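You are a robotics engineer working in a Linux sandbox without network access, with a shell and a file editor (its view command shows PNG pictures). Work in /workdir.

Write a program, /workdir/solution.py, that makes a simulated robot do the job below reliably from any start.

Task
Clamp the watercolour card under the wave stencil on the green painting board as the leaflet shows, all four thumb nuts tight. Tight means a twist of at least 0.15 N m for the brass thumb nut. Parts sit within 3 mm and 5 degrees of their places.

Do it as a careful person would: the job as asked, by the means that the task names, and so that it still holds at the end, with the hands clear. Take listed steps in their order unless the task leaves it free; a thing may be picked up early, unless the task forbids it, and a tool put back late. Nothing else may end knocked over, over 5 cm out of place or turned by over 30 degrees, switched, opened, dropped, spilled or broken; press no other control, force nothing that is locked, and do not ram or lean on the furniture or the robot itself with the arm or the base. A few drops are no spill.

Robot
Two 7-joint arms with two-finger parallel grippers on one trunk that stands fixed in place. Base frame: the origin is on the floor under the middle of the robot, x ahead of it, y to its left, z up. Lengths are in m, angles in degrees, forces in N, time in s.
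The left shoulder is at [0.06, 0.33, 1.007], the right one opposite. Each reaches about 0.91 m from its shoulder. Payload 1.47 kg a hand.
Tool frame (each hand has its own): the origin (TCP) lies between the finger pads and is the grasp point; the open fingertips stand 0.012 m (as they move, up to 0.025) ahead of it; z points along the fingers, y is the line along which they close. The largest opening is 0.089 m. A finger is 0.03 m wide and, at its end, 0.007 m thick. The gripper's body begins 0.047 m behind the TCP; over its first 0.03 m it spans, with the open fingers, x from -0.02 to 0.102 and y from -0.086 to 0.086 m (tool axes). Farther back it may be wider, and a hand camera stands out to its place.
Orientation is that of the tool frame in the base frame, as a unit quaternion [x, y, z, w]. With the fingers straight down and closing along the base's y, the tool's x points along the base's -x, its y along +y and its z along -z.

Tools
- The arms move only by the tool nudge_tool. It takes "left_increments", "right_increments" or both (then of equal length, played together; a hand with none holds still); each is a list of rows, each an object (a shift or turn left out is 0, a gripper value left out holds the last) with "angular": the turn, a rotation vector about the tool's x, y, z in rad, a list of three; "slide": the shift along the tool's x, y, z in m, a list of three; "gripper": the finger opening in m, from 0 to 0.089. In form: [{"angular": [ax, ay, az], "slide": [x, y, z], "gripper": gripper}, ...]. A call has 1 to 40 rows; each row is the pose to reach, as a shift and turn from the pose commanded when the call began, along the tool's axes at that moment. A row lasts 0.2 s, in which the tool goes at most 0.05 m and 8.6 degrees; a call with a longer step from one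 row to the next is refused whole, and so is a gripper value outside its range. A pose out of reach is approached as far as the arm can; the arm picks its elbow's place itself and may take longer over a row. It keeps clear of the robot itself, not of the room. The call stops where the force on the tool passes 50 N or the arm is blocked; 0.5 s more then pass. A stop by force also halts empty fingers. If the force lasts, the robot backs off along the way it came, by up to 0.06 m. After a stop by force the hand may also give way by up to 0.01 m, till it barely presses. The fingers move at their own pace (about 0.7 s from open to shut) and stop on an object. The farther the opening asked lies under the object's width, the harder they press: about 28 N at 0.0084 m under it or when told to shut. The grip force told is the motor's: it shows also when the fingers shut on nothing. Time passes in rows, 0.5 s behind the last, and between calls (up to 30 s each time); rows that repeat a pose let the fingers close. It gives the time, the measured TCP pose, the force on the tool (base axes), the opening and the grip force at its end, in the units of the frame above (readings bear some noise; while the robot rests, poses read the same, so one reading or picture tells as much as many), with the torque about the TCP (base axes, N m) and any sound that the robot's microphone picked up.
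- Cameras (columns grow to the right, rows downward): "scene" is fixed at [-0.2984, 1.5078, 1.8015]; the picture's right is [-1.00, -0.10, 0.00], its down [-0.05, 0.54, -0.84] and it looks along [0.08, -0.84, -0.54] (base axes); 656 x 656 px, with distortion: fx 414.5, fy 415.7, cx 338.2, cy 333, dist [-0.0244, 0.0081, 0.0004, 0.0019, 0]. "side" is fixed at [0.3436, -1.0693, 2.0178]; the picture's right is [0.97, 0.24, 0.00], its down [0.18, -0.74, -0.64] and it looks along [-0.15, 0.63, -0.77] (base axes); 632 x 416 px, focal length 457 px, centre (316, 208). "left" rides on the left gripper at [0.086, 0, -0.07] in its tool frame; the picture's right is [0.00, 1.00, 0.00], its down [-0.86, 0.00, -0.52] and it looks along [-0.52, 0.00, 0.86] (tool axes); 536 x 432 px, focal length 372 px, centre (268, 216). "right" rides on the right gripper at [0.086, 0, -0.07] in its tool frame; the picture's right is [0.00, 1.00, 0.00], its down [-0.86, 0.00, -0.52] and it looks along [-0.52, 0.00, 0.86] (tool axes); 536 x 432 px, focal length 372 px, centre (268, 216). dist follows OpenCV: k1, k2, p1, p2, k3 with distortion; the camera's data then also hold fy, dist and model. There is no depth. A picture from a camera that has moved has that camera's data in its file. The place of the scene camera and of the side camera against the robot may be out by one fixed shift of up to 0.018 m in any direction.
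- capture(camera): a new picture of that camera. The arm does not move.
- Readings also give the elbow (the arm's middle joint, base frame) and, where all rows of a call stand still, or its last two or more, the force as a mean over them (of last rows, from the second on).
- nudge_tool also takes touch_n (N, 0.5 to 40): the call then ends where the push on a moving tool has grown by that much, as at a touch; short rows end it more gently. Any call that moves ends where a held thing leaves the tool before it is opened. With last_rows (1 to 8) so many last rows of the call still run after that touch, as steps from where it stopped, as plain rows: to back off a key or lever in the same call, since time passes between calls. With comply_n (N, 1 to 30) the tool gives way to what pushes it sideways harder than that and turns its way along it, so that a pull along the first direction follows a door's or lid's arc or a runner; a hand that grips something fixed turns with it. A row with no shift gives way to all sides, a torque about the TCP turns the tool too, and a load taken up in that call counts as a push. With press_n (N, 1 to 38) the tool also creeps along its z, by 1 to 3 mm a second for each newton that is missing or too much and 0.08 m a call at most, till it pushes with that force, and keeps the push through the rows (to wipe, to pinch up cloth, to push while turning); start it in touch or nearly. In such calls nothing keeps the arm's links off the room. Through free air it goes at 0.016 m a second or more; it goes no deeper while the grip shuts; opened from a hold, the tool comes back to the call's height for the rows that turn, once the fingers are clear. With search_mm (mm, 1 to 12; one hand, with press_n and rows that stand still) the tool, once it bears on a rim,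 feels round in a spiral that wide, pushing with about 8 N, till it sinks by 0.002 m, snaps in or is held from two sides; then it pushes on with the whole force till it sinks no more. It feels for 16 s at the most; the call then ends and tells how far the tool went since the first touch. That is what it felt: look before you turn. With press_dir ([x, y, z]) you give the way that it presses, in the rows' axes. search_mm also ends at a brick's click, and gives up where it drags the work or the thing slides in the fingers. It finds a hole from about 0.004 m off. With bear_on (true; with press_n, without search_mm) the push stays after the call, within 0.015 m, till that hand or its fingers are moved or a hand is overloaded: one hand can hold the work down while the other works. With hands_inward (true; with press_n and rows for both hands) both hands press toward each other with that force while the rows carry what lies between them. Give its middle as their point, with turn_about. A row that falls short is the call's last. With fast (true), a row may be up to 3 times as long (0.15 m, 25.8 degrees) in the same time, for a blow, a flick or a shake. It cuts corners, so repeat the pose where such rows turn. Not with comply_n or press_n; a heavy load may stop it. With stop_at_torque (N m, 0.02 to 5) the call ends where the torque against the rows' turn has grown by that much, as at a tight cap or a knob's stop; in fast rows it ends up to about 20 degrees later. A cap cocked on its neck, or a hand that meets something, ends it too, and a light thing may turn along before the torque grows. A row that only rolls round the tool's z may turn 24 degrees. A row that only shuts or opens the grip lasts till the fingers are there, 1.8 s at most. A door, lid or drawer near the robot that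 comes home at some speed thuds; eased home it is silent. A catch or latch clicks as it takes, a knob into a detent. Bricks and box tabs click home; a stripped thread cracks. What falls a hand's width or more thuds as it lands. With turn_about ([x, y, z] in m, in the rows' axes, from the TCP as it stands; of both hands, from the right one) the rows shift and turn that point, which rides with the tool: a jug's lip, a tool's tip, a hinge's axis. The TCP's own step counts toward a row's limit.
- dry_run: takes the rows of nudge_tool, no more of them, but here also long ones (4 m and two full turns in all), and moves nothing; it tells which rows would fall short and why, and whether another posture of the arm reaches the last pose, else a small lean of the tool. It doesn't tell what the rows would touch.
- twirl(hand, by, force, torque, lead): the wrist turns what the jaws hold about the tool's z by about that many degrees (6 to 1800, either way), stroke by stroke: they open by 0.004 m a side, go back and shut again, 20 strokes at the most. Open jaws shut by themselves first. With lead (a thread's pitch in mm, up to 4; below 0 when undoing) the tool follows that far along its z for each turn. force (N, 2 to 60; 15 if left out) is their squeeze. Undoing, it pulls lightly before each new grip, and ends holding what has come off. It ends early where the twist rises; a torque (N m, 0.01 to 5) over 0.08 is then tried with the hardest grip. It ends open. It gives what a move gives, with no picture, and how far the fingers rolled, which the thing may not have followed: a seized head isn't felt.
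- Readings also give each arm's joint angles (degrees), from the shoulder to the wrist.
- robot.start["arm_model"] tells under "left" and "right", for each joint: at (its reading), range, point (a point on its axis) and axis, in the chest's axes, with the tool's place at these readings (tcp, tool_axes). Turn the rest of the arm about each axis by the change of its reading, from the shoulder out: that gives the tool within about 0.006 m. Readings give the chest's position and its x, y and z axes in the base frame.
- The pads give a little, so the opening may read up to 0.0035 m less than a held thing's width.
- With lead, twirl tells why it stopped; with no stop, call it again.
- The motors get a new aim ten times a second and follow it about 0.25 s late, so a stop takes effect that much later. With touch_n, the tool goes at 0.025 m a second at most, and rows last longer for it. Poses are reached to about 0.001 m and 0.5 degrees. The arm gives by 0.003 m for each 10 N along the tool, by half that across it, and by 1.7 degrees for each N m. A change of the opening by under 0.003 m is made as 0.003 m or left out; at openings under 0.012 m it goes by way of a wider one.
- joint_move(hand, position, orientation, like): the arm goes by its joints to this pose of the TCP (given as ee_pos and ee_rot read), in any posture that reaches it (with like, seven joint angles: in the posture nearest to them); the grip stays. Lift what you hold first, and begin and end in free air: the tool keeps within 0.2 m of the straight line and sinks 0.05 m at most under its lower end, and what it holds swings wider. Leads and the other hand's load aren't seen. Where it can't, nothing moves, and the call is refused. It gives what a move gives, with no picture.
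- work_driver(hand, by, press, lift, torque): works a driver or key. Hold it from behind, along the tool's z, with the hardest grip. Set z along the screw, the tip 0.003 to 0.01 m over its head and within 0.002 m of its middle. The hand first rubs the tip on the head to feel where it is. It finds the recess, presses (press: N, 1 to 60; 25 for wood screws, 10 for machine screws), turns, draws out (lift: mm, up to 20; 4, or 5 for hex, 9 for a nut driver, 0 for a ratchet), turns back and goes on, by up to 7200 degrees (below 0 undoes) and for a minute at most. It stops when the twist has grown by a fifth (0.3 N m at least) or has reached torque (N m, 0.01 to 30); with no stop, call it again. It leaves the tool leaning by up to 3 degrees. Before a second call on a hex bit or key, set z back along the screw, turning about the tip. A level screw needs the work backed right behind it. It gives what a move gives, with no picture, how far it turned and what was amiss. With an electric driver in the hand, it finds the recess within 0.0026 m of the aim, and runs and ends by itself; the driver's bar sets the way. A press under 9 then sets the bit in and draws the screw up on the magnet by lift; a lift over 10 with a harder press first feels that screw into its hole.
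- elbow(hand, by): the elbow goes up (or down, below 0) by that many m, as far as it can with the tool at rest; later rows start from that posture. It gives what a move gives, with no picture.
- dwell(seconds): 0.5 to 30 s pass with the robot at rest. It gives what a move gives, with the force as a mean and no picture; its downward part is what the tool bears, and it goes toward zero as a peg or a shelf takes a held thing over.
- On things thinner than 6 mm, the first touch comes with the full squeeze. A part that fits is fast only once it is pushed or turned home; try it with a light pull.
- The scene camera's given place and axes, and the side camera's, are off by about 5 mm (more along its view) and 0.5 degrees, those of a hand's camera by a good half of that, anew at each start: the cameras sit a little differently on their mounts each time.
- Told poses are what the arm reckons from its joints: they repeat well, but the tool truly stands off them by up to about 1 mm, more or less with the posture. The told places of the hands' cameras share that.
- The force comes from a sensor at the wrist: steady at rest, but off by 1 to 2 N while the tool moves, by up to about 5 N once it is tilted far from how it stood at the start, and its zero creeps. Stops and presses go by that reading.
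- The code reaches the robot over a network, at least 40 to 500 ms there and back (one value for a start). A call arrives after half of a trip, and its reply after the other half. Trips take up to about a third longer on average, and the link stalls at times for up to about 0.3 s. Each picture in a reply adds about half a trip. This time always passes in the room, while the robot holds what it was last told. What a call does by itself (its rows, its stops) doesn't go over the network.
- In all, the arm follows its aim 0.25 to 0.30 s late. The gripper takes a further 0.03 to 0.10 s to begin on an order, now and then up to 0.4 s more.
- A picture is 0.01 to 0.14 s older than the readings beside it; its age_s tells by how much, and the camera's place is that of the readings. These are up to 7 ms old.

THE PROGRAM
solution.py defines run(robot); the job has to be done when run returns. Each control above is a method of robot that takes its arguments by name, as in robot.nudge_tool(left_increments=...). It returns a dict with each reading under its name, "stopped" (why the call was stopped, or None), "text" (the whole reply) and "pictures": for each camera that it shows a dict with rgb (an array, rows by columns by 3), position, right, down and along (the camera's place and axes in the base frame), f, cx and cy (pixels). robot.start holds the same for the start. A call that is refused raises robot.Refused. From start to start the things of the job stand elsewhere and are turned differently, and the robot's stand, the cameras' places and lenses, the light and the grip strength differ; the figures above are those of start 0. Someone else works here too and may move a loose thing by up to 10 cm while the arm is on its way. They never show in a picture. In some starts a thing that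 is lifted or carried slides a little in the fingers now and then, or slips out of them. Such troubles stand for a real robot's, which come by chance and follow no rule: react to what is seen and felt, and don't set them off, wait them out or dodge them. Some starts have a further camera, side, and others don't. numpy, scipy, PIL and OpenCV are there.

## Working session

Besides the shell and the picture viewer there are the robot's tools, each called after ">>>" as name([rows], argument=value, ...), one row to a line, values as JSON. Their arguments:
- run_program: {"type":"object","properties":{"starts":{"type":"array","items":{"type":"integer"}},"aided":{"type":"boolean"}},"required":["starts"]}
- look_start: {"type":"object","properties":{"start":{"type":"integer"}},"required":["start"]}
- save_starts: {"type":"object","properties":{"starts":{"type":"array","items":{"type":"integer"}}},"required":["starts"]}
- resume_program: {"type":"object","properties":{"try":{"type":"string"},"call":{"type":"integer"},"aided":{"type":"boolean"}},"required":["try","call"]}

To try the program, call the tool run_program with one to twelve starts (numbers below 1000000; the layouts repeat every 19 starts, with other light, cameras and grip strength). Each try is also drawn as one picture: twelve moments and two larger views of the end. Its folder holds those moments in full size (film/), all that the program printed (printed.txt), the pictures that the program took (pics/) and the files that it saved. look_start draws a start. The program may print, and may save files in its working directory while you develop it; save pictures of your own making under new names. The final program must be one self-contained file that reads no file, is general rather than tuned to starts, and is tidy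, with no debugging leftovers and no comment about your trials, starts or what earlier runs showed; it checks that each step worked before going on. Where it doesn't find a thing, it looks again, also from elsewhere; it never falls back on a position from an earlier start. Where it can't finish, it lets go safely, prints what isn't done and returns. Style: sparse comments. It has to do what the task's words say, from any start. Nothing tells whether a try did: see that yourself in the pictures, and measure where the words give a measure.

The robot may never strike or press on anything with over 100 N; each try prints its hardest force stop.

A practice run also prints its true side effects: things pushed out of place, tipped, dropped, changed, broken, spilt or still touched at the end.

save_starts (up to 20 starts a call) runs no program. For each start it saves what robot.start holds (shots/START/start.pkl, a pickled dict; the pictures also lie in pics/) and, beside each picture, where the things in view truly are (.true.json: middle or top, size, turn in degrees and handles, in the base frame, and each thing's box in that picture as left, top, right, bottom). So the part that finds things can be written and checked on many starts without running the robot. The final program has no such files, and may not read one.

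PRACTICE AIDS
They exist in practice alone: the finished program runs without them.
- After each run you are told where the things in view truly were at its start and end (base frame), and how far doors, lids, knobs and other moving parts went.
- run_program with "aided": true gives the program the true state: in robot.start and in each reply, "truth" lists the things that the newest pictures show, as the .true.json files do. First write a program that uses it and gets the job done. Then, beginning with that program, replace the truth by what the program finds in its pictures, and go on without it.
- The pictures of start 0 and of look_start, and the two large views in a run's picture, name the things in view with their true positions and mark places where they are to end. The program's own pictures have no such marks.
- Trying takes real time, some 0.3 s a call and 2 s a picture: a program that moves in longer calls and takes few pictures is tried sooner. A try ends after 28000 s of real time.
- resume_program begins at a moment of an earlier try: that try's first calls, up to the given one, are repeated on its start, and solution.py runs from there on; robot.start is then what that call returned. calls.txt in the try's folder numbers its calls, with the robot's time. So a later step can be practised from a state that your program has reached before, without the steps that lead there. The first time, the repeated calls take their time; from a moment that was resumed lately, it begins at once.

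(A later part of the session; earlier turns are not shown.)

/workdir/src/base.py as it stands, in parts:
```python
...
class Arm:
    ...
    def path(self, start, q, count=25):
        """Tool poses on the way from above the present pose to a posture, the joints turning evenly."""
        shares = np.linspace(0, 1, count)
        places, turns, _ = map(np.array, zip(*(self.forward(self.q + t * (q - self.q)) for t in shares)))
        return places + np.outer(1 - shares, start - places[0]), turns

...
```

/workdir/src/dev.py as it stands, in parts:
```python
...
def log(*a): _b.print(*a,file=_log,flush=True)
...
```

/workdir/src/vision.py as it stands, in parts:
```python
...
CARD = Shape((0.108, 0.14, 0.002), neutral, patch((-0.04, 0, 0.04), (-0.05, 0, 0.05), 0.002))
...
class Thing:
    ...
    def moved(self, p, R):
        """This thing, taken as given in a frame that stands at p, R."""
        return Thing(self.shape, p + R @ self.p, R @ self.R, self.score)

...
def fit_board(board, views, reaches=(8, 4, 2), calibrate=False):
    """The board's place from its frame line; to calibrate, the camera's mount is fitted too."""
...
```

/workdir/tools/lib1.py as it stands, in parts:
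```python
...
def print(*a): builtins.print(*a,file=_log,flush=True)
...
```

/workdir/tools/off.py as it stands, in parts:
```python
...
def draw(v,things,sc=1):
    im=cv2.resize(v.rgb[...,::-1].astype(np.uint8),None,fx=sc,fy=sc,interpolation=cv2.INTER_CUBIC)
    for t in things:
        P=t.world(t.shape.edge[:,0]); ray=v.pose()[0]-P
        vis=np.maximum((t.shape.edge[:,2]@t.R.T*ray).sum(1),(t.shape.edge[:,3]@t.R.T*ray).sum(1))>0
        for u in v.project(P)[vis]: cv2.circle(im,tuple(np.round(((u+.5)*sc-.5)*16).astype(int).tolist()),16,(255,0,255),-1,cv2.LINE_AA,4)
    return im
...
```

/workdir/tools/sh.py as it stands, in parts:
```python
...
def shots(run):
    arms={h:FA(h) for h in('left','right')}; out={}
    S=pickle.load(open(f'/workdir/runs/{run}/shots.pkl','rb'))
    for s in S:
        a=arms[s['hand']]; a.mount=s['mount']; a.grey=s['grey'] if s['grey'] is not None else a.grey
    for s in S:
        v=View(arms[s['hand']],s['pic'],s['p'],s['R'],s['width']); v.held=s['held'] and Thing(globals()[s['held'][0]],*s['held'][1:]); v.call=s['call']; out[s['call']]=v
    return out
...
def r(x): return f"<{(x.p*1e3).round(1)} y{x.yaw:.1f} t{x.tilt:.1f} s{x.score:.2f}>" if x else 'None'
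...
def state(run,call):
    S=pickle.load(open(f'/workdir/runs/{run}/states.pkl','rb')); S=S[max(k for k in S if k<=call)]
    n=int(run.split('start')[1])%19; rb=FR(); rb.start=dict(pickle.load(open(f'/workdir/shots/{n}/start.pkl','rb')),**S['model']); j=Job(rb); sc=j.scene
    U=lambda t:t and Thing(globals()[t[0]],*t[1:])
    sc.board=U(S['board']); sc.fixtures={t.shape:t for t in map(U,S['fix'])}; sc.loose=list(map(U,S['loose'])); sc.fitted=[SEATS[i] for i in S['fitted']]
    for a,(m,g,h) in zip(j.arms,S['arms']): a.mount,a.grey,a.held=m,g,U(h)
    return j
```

>>> run_program(starts=[100,101,102,103,104,105,106,107,108,109,110,111])

```text
start 100: the program ran to its end; ended at 1663 s after 485 calls; force stops 0; side effects: none; picture: runs/031_start100/film.png
truly, at the start (base frame, m): green painting board middle [0.703, -0.054, 0.759], turned -98.0 degrees; stiff watercolour card middle [0.763, 0.168, 0.806], turned 177.0 degrees; wave stencil middle [0.641, 0.173, 0.767], turned -93.0 degrees; clamp bar middle [0.607, -0.209, 0.75], turned 71.0 degrees; clamp bar middle [0.536, -0.339, 0.745], turned -174.0 degrees; brass thumb nut middle [0.588, -0.43, 0.747], turned -87.0 degrees; brass thumb nut middle [0.635, -0.292, 0.755], turned -11.0 degrees; brass thumb nut middle [0.654, -0.431, 0.747], turned 50.0 degrees; brass thumb nut middle [0.741, -0.247, 0.755], turned 44.0 degrees; clamp board middle [0.65, -0.315, 0.744], turned -90.0 degrees; stencil rest middle [0.669, 0.172, 0.754], turned -93.0 degrees
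truly, at the end (base frame, m): green painting board middle [0.627, -0.041, 0.759], turned -97.0 degrees; stiff watercolour card middle [0.628, -0.042, 0.757], turned -97.0 degrees; wave stencil middle [0.627, -0.042, 0.769], turned -97.0 degrees; clamp bar middle [0.619, -0.109, 0.765], turned 83.0 degrees; clamp bar middle [0.636, 0.026, 0.765], turned -97.0 degrees; brass thumb nut middle [0.567, -0.102, 0.777], turned -24.0 degrees; brass thumb nut middle [0.67, -0.116, 0.777], turned -3.0 degrees; brass thumb nut middle [0.687, 0.019, 0.777], turned -177.0 degrees; brass thumb nut middle [0.584, 0.033, 0.777], turned -161.0 degrees

start 101: the program ran to its end; ended at 1311 s after 389 calls; force stops 0; side effects: none; picture: runs/031_start101/film.png
truly, at the start (base frame, m): green painting board middle [0.591, 0.041, 0.759], turned -91.0 degrees; stiff watercolour card middle [0.674, 0.262, 0.806], turned 173.0 degrees; wave stencil middle [0.553, 0.277, 0.767], turned -97.0 degrees; clamp bar middle [0.497, -0.117, 0.749], turned -77.0 degrees; clamp bar middle [0.6, -0.201, 0.753], turned -90.0 degrees; brass thumb nut middle [0.485, -0.23, 0.747], turned -138.0 degrees; brass thumb nut middle [0.639, -0.102, 0.747], turned -124.0 degrees; brass thumb nut middle [0.644, -0.253, 0.755], turned -22.0 degrees; brass thumb nut middle [0.763, -0.169, 0.747], turned -62.0 degrees; clamp board middle [0.6, -0.215, 0.744], turned -90.0 degrees; stencil rest middle [0.581, 0.273, 0.754], turned -97.0 degrees
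truly, at the end (base frame, m): green painting board middle [0.589, 0.034, 0.759], turned -91.0 degrees; stiff watercolour card middle [0.589, 0.034, 0.757], turned -91.0 degrees; wave stencil middle [0.59, 0.035, 0.769], turned -91.0 degrees; clamp bar middle [0.59, 0.102, 0.765], turned -91.0 degrees; clamp bar middle [0.588, -0.033, 0.765], turned -91.0 degrees; brass thumb nut middle [0.64, -0.035, 0.777], turned -165.0 degrees; brass thumb nut middle [0.642, 0.101, 0.777], turned -30.0 degrees; brass thumb nut middle [0.536, -0.033, 0.777], turned 16.0 degrees; brass thumb nut middle [0.538, 0.103, 0.777], turned 100.0 degrees; large red pan middle [0.697, -0.492, 0.748], turned -94.0 degrees; large green pan middle [0.697, -0.552, 0.748], turned -84.0 degrees; large blue pan middle [0.697, -0.432, 0.748], turned -88.0 degrees

start 102: the program ran to its end; ended at 575 s after 247 calls; force stops 0; side effects: none; picture: runs/031_start102/film.png
truly, at the start (base frame, m): green painting board middle [0.684, -0.023, 0.759], turned 152.0 degrees; stiff watercolour card middle [0.794, 0.225, 0.806], turned -180.0 degrees; wave stencil middle [0.672, 0.225, 0.767], turned -90.0 degrees; clamp bar middle [0.757, -0.327, 0.753], turned 2.0 degrees; clamp bar middle [0.582, -0.367, 0.745], turned -180.0 degrees; brass thumb nut middle [0.657, -0.379, 0.751], turned -63.0 degrees; brass thumb nut middle [0.709, -0.293, 0.755], turned 163.0 degrees; brass thumb nut middle [0.586, -0.255, 0.747], turned -125.0 degrees; brass thumb nut middle [0.807, -0.207, 0.749], turned -24.0 degrees
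truly, at the end (base frame, m): green painting board middle [0.684, -0.023, 0.759], turned 152.0 degrees; stiff watercolour card middle [0.69, -0.026, 0.758], turned -27.0 degrees; wave stencil middle [0.648, 0.223, 0.767], turned -89.0 degrees; clamp bar middle [0.757, -0.327, 0.753], turned 2.0 degrees; clamp bar middle [0.582, -0.367, 0.745], turned -180.0 degrees; brass thumb nut middle [0.657, -0.379, 0.751], turned -63.0 degrees; brass thumb nut middle [0.709, -0.293, 0.755], turned 163.0 degrees; brass thumb nut middle [0.586, -0.255, 0.747], turned -125.0 degrees; brass thumb nut middle [0.807, -0.207, 0.749], turned -24.0 degrees
Stopped: a part could not be found or fitted. Not done: laying the card, fitting the stencil, fitting a clamp bar, fitting a clamp bar, fitting a thumb nut, fitting a thumb nut, fitting a thumb nut, fitting a thumb nut, making sure that 4 of the four thumb nuts are tight.

start 103: the program ran to its end; ended at 1336 s after 414 calls; force stops 0; side effects: none; picture: runs/031_start103/film.png
truly, at the start (base frame, m): green painting board middle [0.512, 0.056, 0.759], turned 177.0 degrees; stiff watercolour card middle [0.694, 0.275, 0.806], turned 180.0 degrees; wave stencil middle [0.572, 0.275, 0.767], turned -90.0 degrees; clamp bar middle [0.6, -0.149, 0.753], turned -90.0 degrees; clamp bar middle [0.666, -0.248, 0.753], turned 180.0 degrees; brass thumb nut middle [0.483, -0.16, 0.747], turned -97.0 degrees; brass thumb nut middle [0.602, -0.314, 0.749], turned -15.0 degrees; brass thumb nut middle [0.505, -0.333, 0.747], turned 179.0 degrees; brass thumb nut middle [0.781, -0.236, 0.747], turned 2.0 degrees; clamp board middle [0.6, -0.215, 0.744], turned -90.0 degrees; large blue pan middle [0.697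, -0.432, 0.748], turned -88.0 degrees; large red pan middle [0.697, -0.492, 0.748], turned -94.0 degrees; large pink pan middle [0.77, -0.432, 0.748], turned -84.0 degrees; stencil rest middle [0.6, 0.275, 0.754], turned -90.0 degrees; large black pan middle [0.77, -0.492, 0.748], turned -87.0 degrees; large green pan middle [0.697, -0.552, 0.748], turned -84.0 degrees
truly, at the end (base frame, m): green painting board middle [0.513, 0.057, 0.759], turned 176.0 degrees; stiff watercolour card middle [0.513, 0.057, 0.757], turned -4.0 degrees; wave stencil middle [0.514, 0.058, 0.769], turned -4.0 degrees; clamp bar middle [0.446, 0.062, 0.765], turned -4.0 degrees; clamp bar middle [0.581, 0.053, 0.765], turned 176.0 degrees; brass thumb nut middle [0.584, 0.105, 0.777], turned 46.0 degrees; brass thumb nut middle [0.449, 0.113, 0.777], turned -39.0 degrees; brass thumb nut middle [0.578, 0.001, 0.777], turned 98.0 degrees; large red pan middle [0.697, -0.492, 0.748], turned -94.0 degrees; large green pan middle [0.697, -0.552, 0.748], turned -84.0 degrees

start 104: the program ran to its end; ended at 2160 s after 858 calls; force stops 0; side effects: none; picture: runs/031_start104/film.png
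truly, at the start (base frame, m): green painting board middle [0.549, 0.023, 0.759], turned -115.0 degrees; stiff watercolour card middle [0.677, 0.27, 0.806], turned 177.0 degrees; wave stencil middle [0.555, 0.277, 0.767], turned -93.0 degrees; clamp bar middle [0.6, -0.149, 0.753], turned -90.0 degrees; clamp bar middle [0.6, -0.201, 0.753], turned -90.0 degrees; brass thumb nut middle [0.542, -0.334, 0.747], turned -119.0 degrees; brass thumb nut middle [0.632, -0.331, 0.747], turned 72.0 degrees; brass thumb nut middle [0.499, -0.269, 0.751], turned 63.0 degrees; brass thumb nut middle [0.762, -0.149, 0.747], turned 4.0 degrees; clamp board middle [0.6, -0.215, 0.744], turned -90.0 degrees; stencil rest middle [0.583, 0.275, 0.754], turned -93.0 degrees
truly, at the end (base frame, m): green painting board middle [0.551, 0.022, 0.759], turned -114.0 degrees; stiff watercolour card middle [0.551, 0.022, 0.757], turned 66.0 degrees; wave stencil middle [0.551, 0.021, 0.769], turned -114.0 degrees; clamp bar middle [0.578, 0.084, 0.765], turned -114.0 degrees; clamp bar middle [0.524, -0.04, 0.765], turned -114.0 degrees; brass thumb nut middle [0.57, -0.061, 0.777], turned -56.0 degrees; brass thumb nut middle [0.475, -0.019, 0.777], turned -157.0 degrees; brass thumb nut middle [0.505, 0.043, 0.767], turned -11.0 degrees; brass thumb nut middle [0.626, 0.063, 0.777], turned 126.0 degrees; large red pan middle [0.697, -0.492, 0.748], turned -94.0 degrees; large green pan middle [0.697, -0.552, 0.748], turned -84.0 degrees
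Stopped: a part could not be found or fitted. Not done: fitting a thumb nut, making sure that 4 of the four thumb nuts are tight.

start 105: the program ran to its end; ended at 1393 s after 393 calls; force stops 0; side effects: none; picture: runs/031_start105/film.png
truly, at the start (base frame, m): green painting board middle [0.611, 0.028, 0.759], turned 123.0 degrees; stiff watercolour card middle [0.686, 0.274, 0.806], turned 180.0 degrees; wave stencil middle [0.564, 0.275, 0.767], turned -90.0 degrees; clamp bar middle [0.587, -0.146, 0.753], turned -90.0 degrees; clamp bar middle [0.514, -0.195, 0.753], turned -88.0 degrees; brass thumb nut middle [0.499, -0.293, 0.755], turned 156.0 degrees; brass thumb nut middle [0.637, -0.197, 0.755], turned 63.0 degrees; brass thumb nut middle [0.666, -0.34, 0.747], turned 106.0 degrees; brass thumb nut middle [0.846, -0.253, 0.747], turned 17.0 degrees; stencil rest middle [0.592, 0.274, 0.754], turned -90.0 degrees; clamp board middle [0.587, -0.212, 0.744], turned -90.0 degrees
truly, at the end (base frame, m): green painting board middle [0.607, 0.025, 0.759], turned 122.0 degrees; stiff watercolour card middle [0.607, 0.025, 0.757], turned -57.0 degrees; wave stencil middle [0.606, 0.026, 0.769], turned -58.0 degrees; clamp bar middle [0.571, 0.084, 0.765], turned 122.0 degrees; clamp bar middle [0.643, -0.032, 0.765], turned -58.0 degrees; brass thumb nut middle [0.688, -0.004, 0.777], turned 167.0 degrees; brass thumb nut middle [0.6, -0.06, 0.777], turned 75.0 degrees; brass thumb nut middle [0.615, 0.11, 0.777], turned 124.0 degrees; brass thumb nut middle [0.527, 0.055, 0.777], turned 21.0 degrees; large red pan middle [0.697, -0.492, 0.748], turned -94.0 degrees; large green pan middle [0.697, -0.552, 0.748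], turned -84.0 degrees; large blue pan middle [0.697, -0.432, 0.748], turned -88.0 degrees

start 106: the program ran to its end; ended at 1730 s after 595 calls; force stops 0; side effects: none; picture: runs/031_start106/film.png
truly, at the start (base frame, m): green painting board middle [0.647, 0.122, 0.759], turned 90.0 degrees; stiff watercolour card middle [0.687, 0.366, 0.806], turned -172.0 degrees; wave stencil middle [0.566, 0.349, 0.767], turned -82.0 degrees; clamp bar middle [0.481, -0.119, 0.745], turned 174.0 degrees; clamp bar middle [0.631, -0.09, 0.753], turned -63.0 degrees; brass thumb nut middle [0.563, -0.229, 0.747], turned -25.0 degrees; brass thumb nut middle [0.658, -0.234, 0.747], turned 99.0 degrees; brass thumb nut middle [0.566, -0.171, 0.755], turned 118.0 degrees; brass thumb nut middle [0.746, -0.059, 0.747], turned -21.0 degrees; large brown pan middle [0.697, -0.788, 0.748], turned -94.0 degrees; large teal pan middle [0.697, -0.848, 0.748], turned -88.0 degrees; wooden paint box middle [0.76, -0.62, 0.751], turned -90.0 degrees; large green pan middle [0.697, -0.452, 0.748], turned -84.0 degrees
truly, at the end (base frame, m): green painting board middle [0.647, 0.122, 0.759], turned 90.0 degrees; stiff watercolour card middle [0.648, 0.122, 0.757], turned -90.0 degrees; wave stencil middle [0.648, 0.122, 0.769], turned -90.0 degrees; clamp bar middle [0.647, 0.19, 0.765], turned 90.0 degrees; clamp bar middle [0.647, 0.054, 0.765], turned -90.0 degrees; brass thumb nut middle [0.595, 0.055, 0.777], turned 52.0 degrees; brass thumb nut middle [0.595, 0.191, 0.777], turned 115.0 degrees; brass thumb nut middle [0.699, 0.054, 0.777], turned -151.0 degrees; brass thumb nut middle [0.699, 0.19, 0.777], turned 87.0 degrees; stencil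 rest middle [0.592, 0.353, 0.754], turned -82.0 degrees; large green pan middle [0.697, -0.452, 0.748], turned -84.0 degrees

start 107: the program ran to its end; ended at 457 s after 197 calls; force stops 0; side effects: none; picture: runs/031_start107/film.png
truly, at the start (base frame, m): green painting board middle [0.642, 0.032, 0.759], turned -84.0 degrees; stiff watercolour card middle [0.711, 0.255, 0.806], turned 175.0 degrees; wave stencil middle [0.59, 0.266, 0.767], turned -95.0 degrees; clamp bar middle [0.481, -0.135, 0.751], turned 99.0 degrees; clamp bar middle [0.652, -0.118, 0.751], turned 105.0 degrees; brass thumb nut middle [0.634, -0.225, 0.755], turned -177.0 degrees; brass thumb nut middle [0.623, -0.295, 0.755], turned -101.0 degrees; brass thumb nut middle [0.514, -0.333, 0.747], turned 22.0 degrees; brass thumb nut middle [0.75, -0.24, 0.747], turned 55.0 degrees; clamp board middle [0.6, -0.215, 0.744], turned -90.0 degrees; stencil rest middle [0.618, 0.263, 0.754], turned -95.0 degrees
truly, at the end (base frame, m): green painting board middle [0.642, 0.032, 0.759], turned -84.0 degrees; stiff watercolour card middle [0.642, 0.035, 0.756], turned -86.0 degrees; wave stencil middle [0.589, 0.266, 0.767], turned -95.0 degrees; clamp bar middle [0.481, -0.135, 0.751], turned 99.0 degrees; clamp bar middle [0.652, -0.118, 0.751], turned 105.0 degrees; brass thumb nut middle [0.634, -0.225, 0.755], turned -177.0 degrees; brass thumb nut middle [0.623, -0.295, 0.755], turned -101.0 degrees; brass thumb nut middle [0.514, -0.333, 0.747], turned 22.0 degrees; brass thumb nut middle [0.75, -0.24, 0.747], turned 55.0 degrees; large red pan middle [0.697, -0.492, 0.748], turned -94.0 degrees; large green pan middle [0.697, -0.552, 0.748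], turned -84.0 degrees
Stopped: a part could not be found or fitted. Not done: laying the card, fitting the stencil, fitting a clamp bar, fitting a clamp bar, fitting a thumb nut, fitting a thumb nut, fitting a thumb nut, fitting a thumb nut, making sure that 4 of the four thumb nuts are tight.

start 108: the program ran to its end; ended at 1334 s after 433 calls; force stops 0; side effects: none; picture: runs/031_start108/film.png
truly, at the start (base frame, m): green painting board middle [0.531, -0.005, 0.759], turned -76.0 degrees; stiff watercolour card middle [0.694, 0.225, 0.806], turned -180.0 degrees; wave stencil middle [0.572, 0.225, 0.767], turned -90.0 degrees; clamp bar middle [0.592, -0.177, 0.753], turned -61.0 degrees; clamp bar middle [0.481, -0.252, 0.751], turned 84.0 degrees; brass thumb nut middle [0.641, -0.333, 0.755], turned 69.0 degrees; brass thumb nut middle [0.558, -0.375, 0.747], turned 169.0 degrees; brass thumb nut middle [0.633, -0.384, 0.747], turned -121.0 degrees; brass thumb nut middle [0.714, -0.301, 0.747], turned 102.0 degrees; clamp board middle [0.6, -0.265, 0.744], turned -90.0 degrees; large blue pan middle [0.697, -0.482, 0.748], turned -88.0 degrees; stencil rest middle [0.6, 0.225, 0.754], turned -90.0 degrees; large red pan middle [0.697, -0.542, 0.748], turned -94.0 degrees
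truly, at the end (base frame, m): green painting board middle [0.542, 0.098, 0.769], turned -67.0 degrees; stiff watercolour card middle [0.542, 0.098, 0.767], turned -66.0 degrees; wave stencil middle [0.543, 0.097, 0.779], turned -66.0 degrees; clamp bar middle [0.515, 0.16, 0.78], turned -67.0 degrees; clamp bar middle [0.569, 0.035, 0.77], turned 113.0 degrees; brass thumb nut middle [0.521, 0.014, 0.78], turned 110.0 degrees; brass thumb nut middle [0.616, 0.055, 0.783], turned -117.0 degrees; brass thumb nut middle [0.562, 0.179, 0.795], turned 24.0 degrees; brass thumb nut middle [0.714, -0.301, 0.747], turned 102.0 degrees; large blue pan middle [0.697, -0.482, 0.748], turned -88.0 degrees; large red pan middle [0.697, -0.542, 0.748], turned -94.0 degrees
Stopped: a part could not be found or fitted. Not done: fitting a thumb nut, fitting a thumb nut, making sure that 4 of the four thumb nuts are tight.

start 109: the program ran to its end; ended at 1502 s after 468 calls; force stops 0; side effects: none; picture: runs/031_start109/film.png
truly, at the start (base frame, m): green painting board middle [0.654, 0.038, 0.759], turned -96.0 degrees; stiff watercolour card middle [0.701, 0.276, 0.806], turned -179.0 degrees; wave stencil middle [0.579, 0.275, 0.767], turned -89.0 degrees; clamp bar middle [0.595, -0.177, 0.753], turned -93.0 degrees; clamp bar middle [0.501, -0.283, 0.753], turned -159.0 degrees; brass thumb nut middle [0.594, -0.328, 0.755], turned 126.0 degrees; brass thumb nut middle [0.59, -0.109, 0.747], turned 0.0 degrees; brass thumb nut middle [0.621, -0.276, 0.755], turned 60.0 degrees; brass thumb nut middle [0.691, -0.276, 0.751], turned 2.0 degrees; stencil rest middle [0.607, 0.275, 0.754], turned -89.0 degrees; clamp board middle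 [0.591, -0.243, 0.744], turned -93.0 degrees
truly, at the end (base frame, m): green painting board middle [0.652, 0.039, 0.759], turned -95.0 degrees; stiff watercolour card middle [0.653, 0.039, 0.757], turned -95.0 degrees; wave stencil middle [0.652, 0.039, 0.769], turned -95.0 degrees; clamp bar middle [0.659, 0.107, 0.765], turned -95.0 degrees; clamp bar middle [0.645, -0.029, 0.765], turned -95.0 degrees; brass thumb nut middle [0.697, -0.034, 0.777], turned -78.0 degrees; brass thumb nut middle [0.594, -0.024, 0.777], turned 168.0 degrees; brass thumb nut middle [0.71, 0.102, 0.777], turned 173.0 degrees; brass thumb nut middle [0.607, 0.111, 0.777], turned 164.0 degrees; large red pan middle [0.697, -0.492, 0.748], turned -94.0 degrees; large green pan middle [0.697, -0.552, 0.748], turned -84.0 degrees

start 110: the program ran to its end; ended at 1955 s after 673 calls; force stops 0; side effects: none; picture: runs/031_start110/film.png
truly, at the start (base frame, m): green painting board middle [0.652, 0.026, 0.759], turned -85.0 degrees; stiff watercolour card middle [0.703, 0.251, 0.806], turned 173.0 degrees; wave stencil middle [0.582, 0.266, 0.767], turned -97.0 degrees; clamp bar middle [0.641, -0.33, 0.745], turned 93.0 degrees; clamp bar middle [0.494, -0.166, 0.751], turned 151.0 degrees; brass thumb nut middle [0.624, -0.268, 0.755], turned 74.0 degrees; brass thumb nut middle [0.665, -0.192, 0.755], turned 127.0 degrees; brass thumb nut middle [0.613, -0.119, 0.752], turned 1.0 degrees; brass thumb nut middle [0.739, -0.164, 0.747], turned -138.0 degrees; clamp board middle [0.6, -0.215, 0.744], turned -90.0 degrees; large blue pan middle [0.697, -0.432, 0.748], turned -88.0 degrees; large red pan middle [0.697, -0.492, 0.748], turned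 -94.0 degrees; large pink pan middle [0.77, -0.432, 0.748], turned -84.0 degrees; stencil rest middle [0.61, 0.263, 0.754], turned -97.0 degrees; large green pan middle [0.697, -0.552, 0.748], turned -84.0 degrees; large black pan middle [0.77, -0.492, 0.748], turned -87.0 degrees
truly, at the end (base frame, m): green painting board middle [0.645, 0.024, 0.759], turned -84.0 degrees; stiff watercolour card middle [0.645, 0.025, 0.757], turned -84.0 degrees; wave stencil middle [0.644, 0.025, 0.769], turned -84.0 degrees; clamp bar middle [0.638, 0.092, 0.765], turned -84.0 degrees; clamp bar middle [0.651, -0.043, 0.765], turned 96.0 degrees; brass thumb nut middle [0.704, -0.038, 0.777], turned -141.0 degrees; brass thumb nut middle [0.6, -0.049, 0.777], turned -75.0 degrees; brass thumb nut middle [0.587, 0.087, 0.777], turned 79.0 degrees; brass thumb nut middle [0.69, 0.097, 0.777], turned -36.0 degrees; large red pan middle [0.697, -0.492, 0.748], turned -94.0 degrees; large green pan middle [0.697, -0.552, 0.748], turned -84.0 degrees

start 111: the program ran to its end; ended at 1363 s after 348 calls; force stops 0; side effects: none; picture: runs/031_start111/film.png
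truly, at the start (base frame, m): green painting board middle [0.539, 0.029, 0.759], turned 5.0 degrees; stiff watercolour card middle [0.706, 0.261, 0.806], turned -180.0 degrees; wave stencil middle [0.584, 0.261, 0.767], turned -90.0 degrees; clamp bar middle [0.55, -0.209, 0.753], turned 2.0 degrees; clamp bar middle [0.668, -0.212, 0.753], turned -97.0 degrees; brass thumb nut middle [0.483, -0.17, 0.747], turned 131.0 degrees; brass thumb nut middle [0.616, -0.28, 0.755], turned 58.0 degrees; brass thumb nut middle [0.487, -0.234, 0.747], turned -100.0 degrees; brass thumb nut middle [0.706, -0.095, 0.747], turned 17.0 degrees; clamp board middle [0.614, -0.223, 0.744], turned -88.0 degrees; stencil rest middle [0.612, 0.261, 0.754], turned -90.0 degrees
truly, at the end (base frame, m): green painting board middle [0.538, 0.029, 0.759], turned 5.0 degrees; stiff watercolour card middle [0.539, 0.028, 0.757], turned 5.0 degrees; wave stencil middle [0.539, 0.028, 0.769], turned 5.0 degrees; clamp bar middle [0.607, 0.035, 0.765], turned 5.0 degrees; clamp bar middle [0.471, 0.023, 0.765], turned -175.0 degrees; brass thumb nut middle [0.475, -0.029, 0.777], turned 144.0 degrees; brass thumb nut middle [0.61, -0.017, 0.777], turned 96.0 degrees; brass thumb nut middle [0.466, 0.075, 0.777], turned -75.0 degrees; brass thumb nut middle [0.602, 0.086, 0.777], turned 60.0 degrees; large red pan middle [0.697, -0.492, 0.748], turned -94.0 degrees; large green pan middle [0.697, -0.552, 0.748], turned -84.0 degrees
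```

```bash
cd /workdir && tools/sm 031 | cut -c1-420; tools/lg 031_start107 130 330 160 | grep -v "^ <" | head -40
```

```text
== 031_start100 end 1663.2 cpu 159.544163509 
195:!refit_board 195:!lay_card 195:survey 261:!refit_board 261:!lay_card 261:survey 422:plan_drag 528:note_hold 541:!refit_part 541:!pick_up 541:!fit_part 541:survey 1095:set_down 
== 031_start101 end 1311.0 cpu 64.047172914 
330:search 733:set_down 973:set_down 
== 031_start102 end 574.6 cpu 200.465554929 Stopped: a part could not be found or fitted. Not done: laying the card, fitting the stencil, fitting a clamp 
161:draw_rest 171:survey 274:!refit_board 274:!lay_card 274:survey 345:!refit_board 345:!lay_card 345:survey 414:!refit_board 414:!lay_card 414:survey 486:!refit_board 486:!lay_card 486:survey 560:!refit_board 560:!lay_card 
== 031_start103 end 1335.7 cpu 94.493322151 
213:drag 765:set_down 968:!fit_part 968:survey 
== 031_start104 end 2159.8 cpu 353.29930153 Stopped: a part could not be found or fitted. Not done: fitting a thumb nut, making sure that 4 of the four th
333:SLIP 333:!pick_up 333:!fit_part 333:survey 668:note_hold 681:!refit_part 681:!pick_up 681:!fit_part 681:survey 765:SLIP 765:!pick_up 765:!fit_part 765:survey 864:set_down 909:set_down 967:set_down 1042:set_down 1121:set_down 1156:set_down 1362:!fit_part 1362:survey 1657:set_down 1687:SLIP 1687:SLIP 1687:!line_up 1687:!fit_part 1687:survey 1804:set_down 1842:!fit_part 1842:survey 
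== 031_start105 end 1393.3 cpu 63.335798846 
229:drag 321:plan_drag 1062:set_down 
== 031_start106 end 1729.7 cpu 158.770937193 
322:set_down 396:note_hold 413:!refit_part 413:!pick_up 413:!fit_part 413:survey 888:set_down 957:!tighten 957:!fit_part 957:survey 1050:set_down 1270:!refit_part 1270:!pick_up 1270:!fit_part 1270:survey 1375:set_down 1410:set_down 
== 031_start107 end 457.1 cpu 125.912405412 Stopped: a part could not be found or fitted. Not done: laying the card, fitting the stencil, fitting a clamp 
182:!refit_board 182:!lay_card 182:survey 248:!refit_board 248:!lay_card 248:survey 317:!refit_board 317:!lay_card 317:survey 380:!refit_board 380:!lay_card 380:survey 443:!refit_board 443:!lay_card 
== 031_start108 end 1333.5 cpu 129.760678193 Stopped: a part could not be found or fitted. Not done: fitting a thumb nut, fitting a thumb nut, making sure 
228:drag 1022:!tighten 1022:!fit_part 1022:survey 1110:SLIP 1110:!pick_up 1110:!fit_part 1110:survey 1217:SLIP 1217:SLIP 1217:!line_up 1217:!fit_part 1217:survey 1325:!refit_board 1325:!line_up 1325:!fit_part 1325:survey 1327:SLIP 1327:SLIP 1327:!survey 
== 031_start109 end 1501.6 cpu 131.748439009 
172:!refit_board 172:!lay_card 172:survey 618:!refit_part 618:!pick_up 618:!fit_part 618:survey 908:set_down 993:search 1179:set_down 
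== 031_start110 end 1954.5 cpu 277.93654535300 
236:drag 295:SLIP 295:!pick_up 295:!fit_part 295:survey 418:plan_drag 535:SLIP 535:!pick_up 535:!fit_part 535:survey 636:SLIP 636:note_hold 650:!refit_part 650:!pick_up 650:!fit_part 650:survey 798:SLIP 798:!pick_up 798:!fit_part 798:survey 1089:SLIP 1089:!pick_up 1089:!fit_part 1089:survey 1379:set_down 1631:set_down 
== 031_start111 end 1362.6 cpu 64.492715040000 

130#71 = take_stock <LEAFLET [844.4 124. 740. ] y-87.5 t63.0 s0.00>
130#71 > take_card ()
170#78 = rows [touch_n] left [707.9 255.3 840.2] R(y85 t0) F[-0.4 0.1 0.1] w40.0 J3 11 J7 -84 
175#81 > lay_card (left)
182#85 ! refit_board Lost line 1276
182#85 ! lay_card Lost line 1276
182#85 > survey ()
210#105 = take_stock <LEAFLET [844.9 112. 740. ] y-87.5 t63.0 s0.00>
210#105 > lay_card (left)
248#111 ! refit_board Lost line 1276
248#111 ! lay_card Lost line 1276
248#111 > survey ()
277#133 = take_stock <LEAFLET [850.7 -30. 740. ] y-87.5 t63.0 s0.00>
277#133 > lay_card (left)
317#138 ! refit_board Lost line 1276
317#138 ! lay_card Lost line 1276
317#138 > survey ()
```

```bash
cd /workdir && grep -h -A3 "> lay_card" runs/02[3-7]*/log.txt runs/031*/log.txt | grep "refit_board" | sed 's/.* s\(0\.[0-9]*\)>.*/\1/; s/.*Lost.*/L/' | tr '\n' ' '; cat > /tmp/a.py <<'E'
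import sys; sys.path.insert(0,'/workdir/tools')
from sh import *
ims=[]
for run,call in (('031_start107',85),('031_start102',None),('031_start100',None),('031_start101',None)):
    V=shots(run); v=[v for v in V.values() if v.held and v.held.shape is CARD][0]
    j=state(run,v.call); b=fit_board(j.scene.board,[v],(12,6,3,2)); print(run,v.call,r(j.scene.board),r(b))
    im=draw(v,[b,v.held.moved(v.p,v.R)],1); im[v.free==0]//=2; ims.append(im)
cv2.imwrite('/workdir/view/a.png',np.vstack([np.hstack(ims[:2]),np.hstack(ims[2:])]))
E
python3 /tmp/a.py
```

```text
L L 0.40 0.86 0.57 0.85 L L L L L 0.56 0.85 0.58 0.84 0.50 0.87 0.59 0.87 L L L L L 0.50 0.78 L 0.58 0.86 0.55 0.88 0.57 0.87 031_start107 85 <[642.4  32.9 740. ] y95.6 t0.0 s0.90> <[642.4  32.5 740. ] y95.4 t0.0 s0.16>
031_start102 128 <[684.5 -22.2 740. ] y152.2 t0.0 s0.64> <[680.1 -26.2 740. ] y152.4 t0.0 s0.16>
031_start100 85 <[704.3 -54.6 740. ] y81.8 t0.0 s0.91> <[710.8 -54.9 740. ] y81.4 t0.0 s0.22>
031_start101 87 <[590.7  40.2 740. ] y89.0 t0.0 s0.90> <[590.5  40.9 740. ] y89.1 t0.0 s0.57>
```

View /workdir/view/a.png

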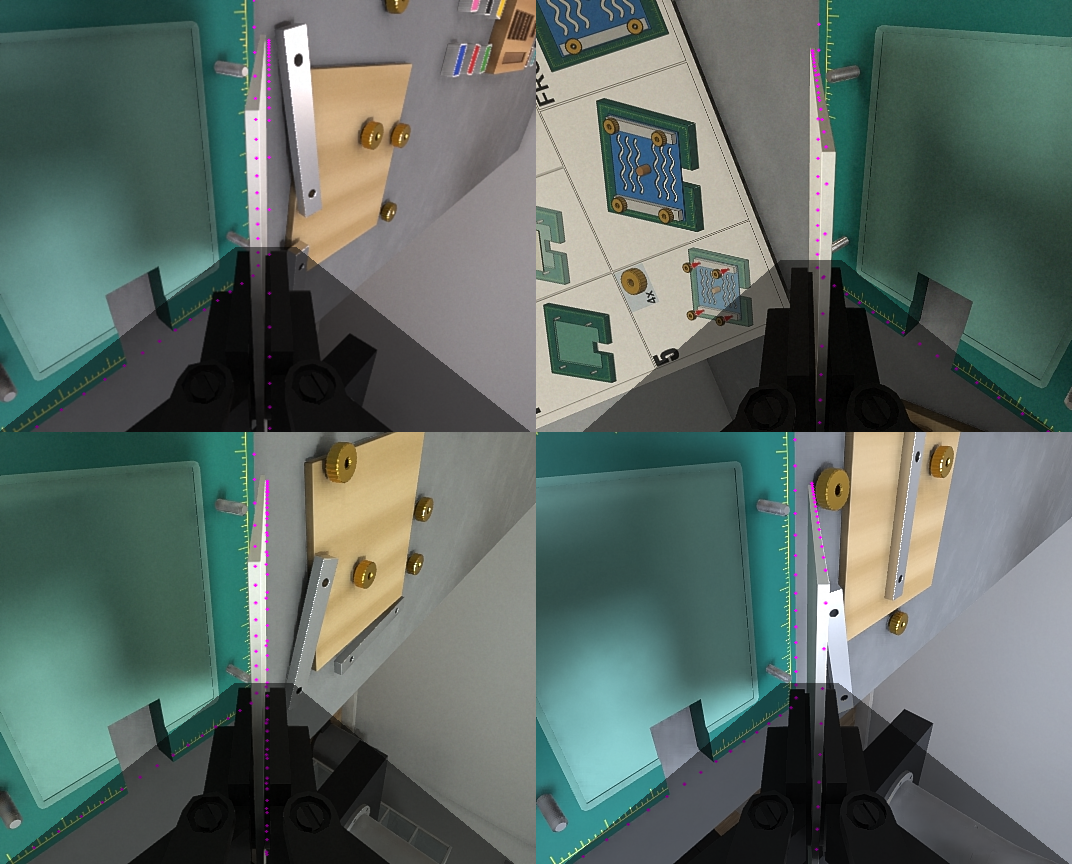

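```bash
cd /workdir && grep -h -A4 "> lay_card" runs/026_start9[0-2]/log.txt | cut -c1-150; ls runs/026_start90; grep -n "def lay_card" -A16 runs/026_start90/*.py 2>/dev/null; ls -la src; git log --oneline 2>/dev/null | head -3
```

```text
168#77 > lay_card (left)
      card 78 168.6 [0.696, 0.277, 0.889] -28.0 90 tcp [0.6961, 0.2756, 0.9236] 0.0021 19.2 dist 34.6
      truth stiff watercol [0.696, 0.277, 0.889] -28.0 90
      card 79 172.3 [0.649, 0.025, 0.903] -97.0 42 tcp [0.654, 0.0503, 0.926] 0.0021 19.4 dist 34.6
      truth stiff watercol [0.649, 0.025, 0.903] -97.0 42
--
166#80 > lay_card (left)
      card 81 167.1 [0.7, 0.252, 0.875] -9.0 90 tcp [0.6993, 0.2507, 0.9097] 0.0019 24.3 dist 34.7
      card 82 168.2 [0.699, 0.252, 0.891] -8.0 90 tcp [0.699, 0.2504, 0.9257] 0.0019 24.2 dist 34.7
      truth stiff watercol [0.699, 0.252, 0.891] -8.0 90
      card 83 172.7 [0.651, 0.014, 0.903] -84.0 42 tcp [0.6489, 0.0394, 0.9255] 0.0019 23.8 dist 34.0
--
174#80 > lay_card (left)
      card 81 178.8 [0.629, 0.096, 0.866] 23.0 49 tcp [0.6063, 0.0863, 0.8898] 0.0022 19.3 dist 34.3
      truth stiff watercol [0.629, 0.096, 0.866] 23.0 49
      card 82 180.9 [0.55, 0.031, 0.841] 4.0 42 tcp [0.5249, 0.0293, 0.8641] 0.0022 19.1 dist 34.2
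      truth stiff watercol [0.55, 0.031, 0.841] 4.0 42
calls.txt
film
film.png
log.txt
pics
printed.txt
shots.pkl
solution.py
states.pkl
1330:    def lay_card(self, arm):
1331-        self.make_way(arm)
1332-        for rise in (0.05, 0.035):
1333-            pose = plan_card_lay(self.scene, arm, arm.held)
1334-            if pose is None:
1335-                raise Unfinished("the card cannot be laid on the board")
1336-            p, R = pose
1337-            self.go(arm, p + rise * UP, R)
1338-            if rise > 0.04:
1339-                self.refit_board(self.look(arm))
1340-        arm.slide(p, R, step=0.002, touch_n=3)
1341-        self.check_hold(arm)
1342-        arm.rows([{"gripper": width} for width in (0.02, 0.04, 0.06, 0.07)])
1343-        arm.held = None
1344-        arm.slide(arm.p - 0.055 * arm.R[:, 2], step=0.01, hold=0)
1345-        arm.slide(arm.drawn_in(arm.p + 0.06 * UP, arm.R))
1346-        self.scene.fixtures[CARD] = self.scene.on_board(CARD_SEAT)
total 132
drwxr-xr-x 2 agent agent  4096 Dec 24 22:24 .
drwxr-xr-x 9 agent agent  4096 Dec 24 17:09 ..
-rw-r--r-- 1 agent agent  7774 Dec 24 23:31 base.py
-rw-r--r-- 1 agent agent  6201 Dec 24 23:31 dev.py
-rw-r--r-- 1 agent agent   982 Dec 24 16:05 exp1.py
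-rw-r--r-- 1 agent agent  2521 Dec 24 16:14 exp2.py
-rw-r--r-- 1 agent agent   772 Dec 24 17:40 exp3.py
-rw-r--r-- 1 agent agent    84 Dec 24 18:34 exp4.py
-rw-r--r-- 1 agent agent  1061 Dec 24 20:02 exp5.py
-rw-r--r-- 1 agent agent  1483 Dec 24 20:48 exp6.py
-rw-r--r-- 1 agent agent  1891 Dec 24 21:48 exp7.py
-rw-r--r-- 1 agent agent 28688 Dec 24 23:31 job.py
-rw-r--r-- 1 agent agent 13760 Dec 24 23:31 plan.py
-rw-r--r-- 1 agent agent  8189 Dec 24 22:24 scene.py
-rw-r--r-- 1 agent agent 21171 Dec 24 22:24 vision.py
```

```bash
cd /workdir && grep -c "! lay_card" runs/02[2-7]*/log.txt | grep -v ":0" ; for f in runs/02[3-7]*/log.txt; do awk '/> lay_card/{f=1} f&&/refit_board/{print $NF; exit}' $f; done | tr '\n' ' '; diff <(sed -n '/^class View/,/^def edge_tensor/p;/^def ruler_marks/,/^TABLE/p;/def look/,/def refit_held/p;/def refit_board/,/def refit_part/p;/^def plan_card_lay/,/^def scoop_poses/p' runs/026_start90/solution.py) <(sed -n '/^class View/,/^def edge_tensor/p;/^def ruler_marks/,/^TABLE/p;/def look/,/def refit_held/p;/def refit_board/,/def refit_part/p;/^def plan_card_lay/,/^def scoop_poses/p' solution.py)
```

```text
runs/026_start94/log.txt:1
s0.73> s0.35> s0.70> s0.40> s0.71> s0.64> s0.69> s0.58> s0.60> s0.58> s0.54> s0.44> s0.60> s0.57> 1185 s0.56> s0.56> s0.57> s0.56> s0.54> s0.60> s0.54> s0.44> s0.59> s0.57> s0.59> 49a50,57
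>     def mask(self, colour):
>         """Where the picture has this colour, glints filled in."""
>         if colour not in self.cache:
>             hits = colour(cv2.GaussianBlur(self.rgb, (0, 0), 0.7) / self.arm.grey).astype(np.float32)
>             kernel = cv2.getStructuringElement(cv2.MORPH_ELLIPSE, (9, 9))
>             self.cache[colour] = cv2.GaussianBlur(cv2.morphologyEx(hits, cv2.MORPH_CLOSE, kernel), (0, 0), 1)
>         return self.cache[colour]
> 
```

```bash
cd /workdir && tools/lg 031_start108 900 1240 175 | grep -v "<REST\|<PLATE\|<LEAFLET\|<STENCIL\|^ <BAR" | head -64
```

```text
1022#283 ! tighten Lost line 1605
1022#283 ! fit_part Lost line 1605
1022#283 > survey ()
 <NUT [ 714.5 -302.7 740. ] y0.0 t0.0 s0.71>
 <NUT [564.4 72.7 770. ] y0.0 t0.0 s0.57>
 <BOARD [531.3 -6.6 740. ] y104.6 t0.0 s0.88>
 <NUT [598.7 -59.3 770. ] y104.6 t0.0 s0.00>
 <NUT [498.1 -85.5 770. ] y104.6 t0.0 s0.00>
1073#316 > fit_part (<NUT [ 68. -52. 30.] y0.0 t0.0 s0.00>)
1073#316 > pick_up (<NUT [564.4 72.7 770. ] y0.0 t0.0 s0.57> <NUT [ 68. -52. 30.] y0.0 t0.0 s0.00>)
1097#321 = refit_part <NUT [565.1 72.4 770. ] y0.0 t0.0 s0.56> 0.56
1107#323 = rows [touch_n] left [565.4 72.5 798.3] R(y-180 t0) F[ 0.8 0.5 -0.2] w42.4 J3 14 J7 34 
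1108#324 = note_hold True <NUT [-0.4 -0. 28.5] y90.0 t179.9 s0.56> w26.0
1110#325 = rows [] left [565.6 71.8 849.1] R(y-180 t0) F[ 0.8 0.3 -0.1] w0.0 J3 15 J7 33 r5 the held thing left the tool; the comman 
1110#325 ! pick_up Lost line 1175
1110#325 ! fit_part Lost line 1175
1110#325 > survey ()
 <NUT [ 714.7 -302.8 740. ] y0.0 t0.0 s0.67>
 <NUT [562.4 80.7 770. ] y0.0 t0.0 s0.51>
 <BOARD [531.1 0.7 740. ] y105.9 t0.0 s0.90>
 <NUT [599.7 -50.5 770. ] y105.9 t0.0 s0.00>
 <NUT [499.7 -78.9 770. ] y105.9 t0.0 s0.00>
1173#366 > fit_part (<NUT [ 68. -52. 30.] y0.0 t0.0 s0.00>)
1173#366 > pick_up (<NUT [562.4 80.7 770. ] y0.0 t0.0 s0.51> <NUT [ 68. -52. 30.] y0.0 t0.0 s0.00>)
1196#371 = refit_part <NUT [563. 80.5 770. ] y0.0 t0.0 s0.55> 0.55
1210#373 = rows [touch_n] left [563. 80. 797.7] R(y-180 t0) F[1.1 0.6 0.2] w42.8 J3 25 J7 39 
1211#374 = note_hold True <NUT [-0.2 -0. 28.4] y90.0 t179.9 s0.55> w24.8
1213#376 = refit_held <NUT [-0.2 -0. 28.4] y90.0 t179.9 s0.55> pitch -0.1
1217#378 = rows [] left [562.9 80.5 847.7] R(y-178 t0) F[0.7 0.7 0.2] w0.0 J3 8 J7 31 r1 the held thing left the tool; the comman 
1217#378 ! line_up Lost line 1175
1217#378 ! fit_part Lost line 1175
1217#378 > survey ()
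```

```bash
cd /workdir && tools/lg 031_start108 800 1023 230 | tail -22; grep -h "twirl" runs/031_start106/log.txt | sed 's/np.float64//g' | cut -c1-260 | head -8; tools/lg 031_start103 930 970 230 | tail
```

```text
851#258 = refit_board <BOARD [532.5 -7.5 740. ] y104.2 t0.0 s0.73>
851#258 = check_seated <NUT [498.9 -86.1 770. ] y104.4 t0.0 s0.64>
851#258 > fit_part (<NUT [ 68. -52. 30.] y0.0 t0.0 s0.00>)
851#258 > pick_up (<NUT [ 633.3 -386.1 740. ] y0.0 t0.0 s0.70> <NUT [ 68. -52. 30.] y0.0 t0.0 s0.00>)
860#262 = refit_part <NUT [ 633.4 -386.5 740. ] y0.0 t0.0 s0.71> 0.71
866#264 = rows [touch_n] right [ 633.3 -386.7 767.4] R(y-70 t0) F[ 1.1 0.8 -0.2] w42.8 J3 -8 J7 -120 
868#265 = note_hold True <NUT [ 0.2 -0. 27.6] y90.0 t179.9 s0.71> w26.0
870#267 = refit_held <NUT [ 0.7 0.1 27.3] y90.0 t179.0 s0.60> pitch -1.0
876#271 = refit_held <NUT [ 1.3 -0.2 27.2] y90.0 t179.4 s0.56> pitch -0.6
876#271 = refit_board <BOARD [531.7 -7.2 740. ] y104.2 t0.0 s0.63>
880#273 = line_up ([566.7 72. 797.2] R(y13 t0)) right [566.5 72.5 808.8] R(y13 t0) F[ 1.1 0.3 -0.8] w26.0 J3 13 J7 -148 
880#273 > start_thread (right [566.7 72. 797.2] R(y13 t0))
882#274 = rows [touch_n] right [566.4 72.2 802.9] R(y14 t0) F[ 1.4 0.9 -1. ] w26.0 J3 13 J7 -149 r8 TOUCH
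890#275 = rows [press_n, press_dir, turn_about] right [565.7 73.4 802.4] R(y77 t0) F[1.4 2.3 2.7] w26.0 J3 -36 J7 125 
892#276 = rows [touch_n] right [565.7 73.4 802.4] R(y77 t0) F[1.2 1.6 0.2] w26.0 J3 -36 J7 125 r5 TOUCH
896#279 > tighten (right <NUT [ 68. -52. 30.] y0.0 t0.0 s0.00>)
 twirl right lead: 1.0, torque: 0.22} {940.0, 6, None} [0.5652, 0.0721, 0.8072] [-0.09, 0.15, 0.01]
 twirl right lead: 1.0, torque: 0.22} {608.0, 5, the grip shut on nothing} [0.5664, 0.0736, 0.8102] [-0.05, 0.08, 0.0]
1022#283 ! tighten Lost line 1605
1022#283 ! fit_part Lost line 1605
1022#283 > survey ()
   twirl {'hand': 'left', 'by': 1800, 'lead': 1.0, 'torque': 0.22} {'fingers rolled': 930.0, 'strokes': 6, 'stopped': None, 'sound': None} [0.6981, 0.0533, 0.8039] [0.04, 0.08, 0.02]
   twirl {'hand': 'left', 'by': 1800, 'lead': 1.0, 'torque': 0.22} {'fingers rolled': 900.0, 'strokes': 6, 'stopped': None, 'sound': None} [0.6986, 0.0538, 0.8019] [0.02, 0.1, 0.04]
   twirl {'hand': 'left', 'by': 1800, 'lead': (0.7299999999999918), 'torque': 0.22} {'fingers rolled': 41.0, 'strokes': 2, 'stopped': 'the twist at the wrist rose to the torque asked for', 'sound': None} [0.6986, 0.0539, 0.8031] [0.03, 0.04, 0.03]
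   twirl {'hand': 'right', 'by': 1800, 'lead': 1.0, 'torque': 0.22} {'fingers rolled': 940.0, 'strokes': 6, 'stopped': None, 'sound': None} [0.5953, 0.0543, 0.8041] [-0.01, 0.03, 0.02]
   twirl {'hand': 'right', 'by': 1800, 'lead': 1.0, 'torque': 0.22} {'fingers rolled': 890.0, 'strokes': 6, 'stopped': None, 'sound': None} [0.5949, 0.0549, 0.8016] [0.01, 0.03, 0.02]
   twirl {'hand': 'right', 'by': 1800, 'lead': (0.6699999999999984), 'torque': 0.22} {'fingers rolled': 41.0, 'strokes': 2, 'stopped': 'the twist at the wrist rose to the torque asked for', 'sound': None} [0.5947, 0.0545, 0.8018] [-0.03, 0.04, 0.02]
   twirl {'hand': 'left', 'by': 1800, 'lead': 1.0, 'torque': 0.22} {'fingers rolled': 0.0, 'strokes': 0, 'stopped': 'the jaws are shut, and hold nothing', 'sound': None} [0.6912, 0.1956, 0.806] [0.01, 0.05, 0.05]
   twirl {'hand': 'left', 'by': 1800, 'lead': 1.0, 'torque': 0.22} {'fingers rolled': 940.0, 'strokes': 6, 'stopped': None, 'sound': None} [0.6991, 0.1895, 0.8046] [0.02, 0.07, 0.04]
968#301 = refit_board <BOARD [513. 58.1 740. ] y-3.4 t0.0 s0.76>
968#301 = check_seated <NUT [577.8 1.9 769.8] y-3.6 t0.0 s0.67>
968#301 > fit_part (<NUT [68. 52. 30.] y0.0 t0.0 s0.00>)
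968#301 ! fit_part Lost line 1652
968#301 > survey ()
```

```bash
cd /workdir && tools/lg 031_start106 890 960 190 | tail -14; python3 - <<'E'
import glob,re,numpy as np
rows=[]
for f in sorted(glob.glob('/workdir/runs/0[23]*/log.txt')):
    prev=None
    for l in open(f):
        if '> tighten' in l: prev=None; first=True
        m=re.search(r"twirl.*'lead': (?:np.float64\()?([\d.]+).*'fingers rolled': ([\d.]+), 'strokes': (\d+).*\} \[([-\d.]+), ([-\d.]+), ([\d.]+)\]",l)
        if m:
            lead,roll,st,x,y,z=map(float,m.groups())
            if roll>500:
                z0=prev[2] if prev else .806
                rows.append((1e3*(z-z0)+lead*roll/360,1e3*np.hypot(x-prev[0],y-prev[1]) if prev else 0,z,f[14:26]))
            prev=(x,y,z)
a=np.array([r[:3] for r in rows]); print(len(a)); print(np.percentile(a,[0,1,5,25,50,75,95,99,100],axis=0).round(4).T)
print([(round(r[0],1),r[3]) for r in rows if abs(r[0])>2.2])
E
```

```text
926#336 = note_hold True <NUT [ 0. -0. 28.] y90.0 t179.9 s0.59> w25.6
928#338 = refit_held <NUT [ 0.3 -0.8 27.3] y90.0 t177.2 s0.57> pitch -2.8
934#341 = refit_held <NUT [ 2.2 -0.2 27.5] y90.0 t177.8 s0.62> pitch -2.2
934#341 = refit_board <BOARD [637.9 122.8 740. ] y89.7 t0.0 s0.50>
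937#343 = line_up ([692.1 189.3 797.5] R(y-37 t0)) left [691.8 189.9 807.9] R(y-38 t0) F[ 0.5 0. -0.7] w25.6 J3 -24 J7 143 
937#343 > start_thread (left [692.1 189.3 797.5] R(y-37 t0))
938#344 = rows [touch_n] left [691.8 189.3 805. ] R(y-38 t0) F[0. 0.2 0.3] w25.6 J3 -24 J7 143 r5 TOUCH
946#345 = rows [press_n, press_dir, turn_about] left [692.7 196.9 801.4] R(y27 t0) F[-2.4 6.9 4.6] w25.3 J3 30 J7 -127 
948#346 = rows [touch_n] left [692.5 196.9 801.4] R(y26 t0) F[0.4 0.8 0.3] w25.3 J3 30 J7 -127 r5 TOUCH
951#349 > tighten (left <NUT [ 68. -52. 30.] y0.0 t0.0 s0.00>)
 twirl left lead: 1.0, torque: 0.22} {0.0, 0, the jaws are shut, and hold nothing} [0.6912, 0.1956, 0.806] [0.01, 0.05, 0.05]
957#352 ! tighten Lost line 1605
957#352 ! fit_part Lost line 1605
957#352 > survey ()
313
[[-3.4315 -1.6558 -1.0521 -0.175   0.4532  1.0389  2.2667  4.0653  4.8111]
 [ 0.      0.      0.      0.      0.1     0.7616  1.253   1.6913  2.2361]
 [ 0.7967  0.7988  0.8001  0.8018  0.8031  0.8041  0.8057  0.8082  0.8102]]
[(2.2, '022_start65/'), (-3.4, '022_start70/'), (3.5, '022_start72/'), (2.8, '022_start72/'), (2.4, '022_start72/'), (2.3, '022_start72/'), (2.5, '022_start72/'), (2.3, '022_start73/'), (3.1, '026_start96/'), (2.6, '026_start96/'), (4.1, '026_start96/'), (4.4, '031_start101'), (2.9, '031_start101'), (2.2, '031_start101'), (2.6, '031_start101'), (4.8, '031_start101'), (2.9, '031_start108'), (3.1, '031_start108'), (3.8, '031_start108'), (4.7, '031_start108')]
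```

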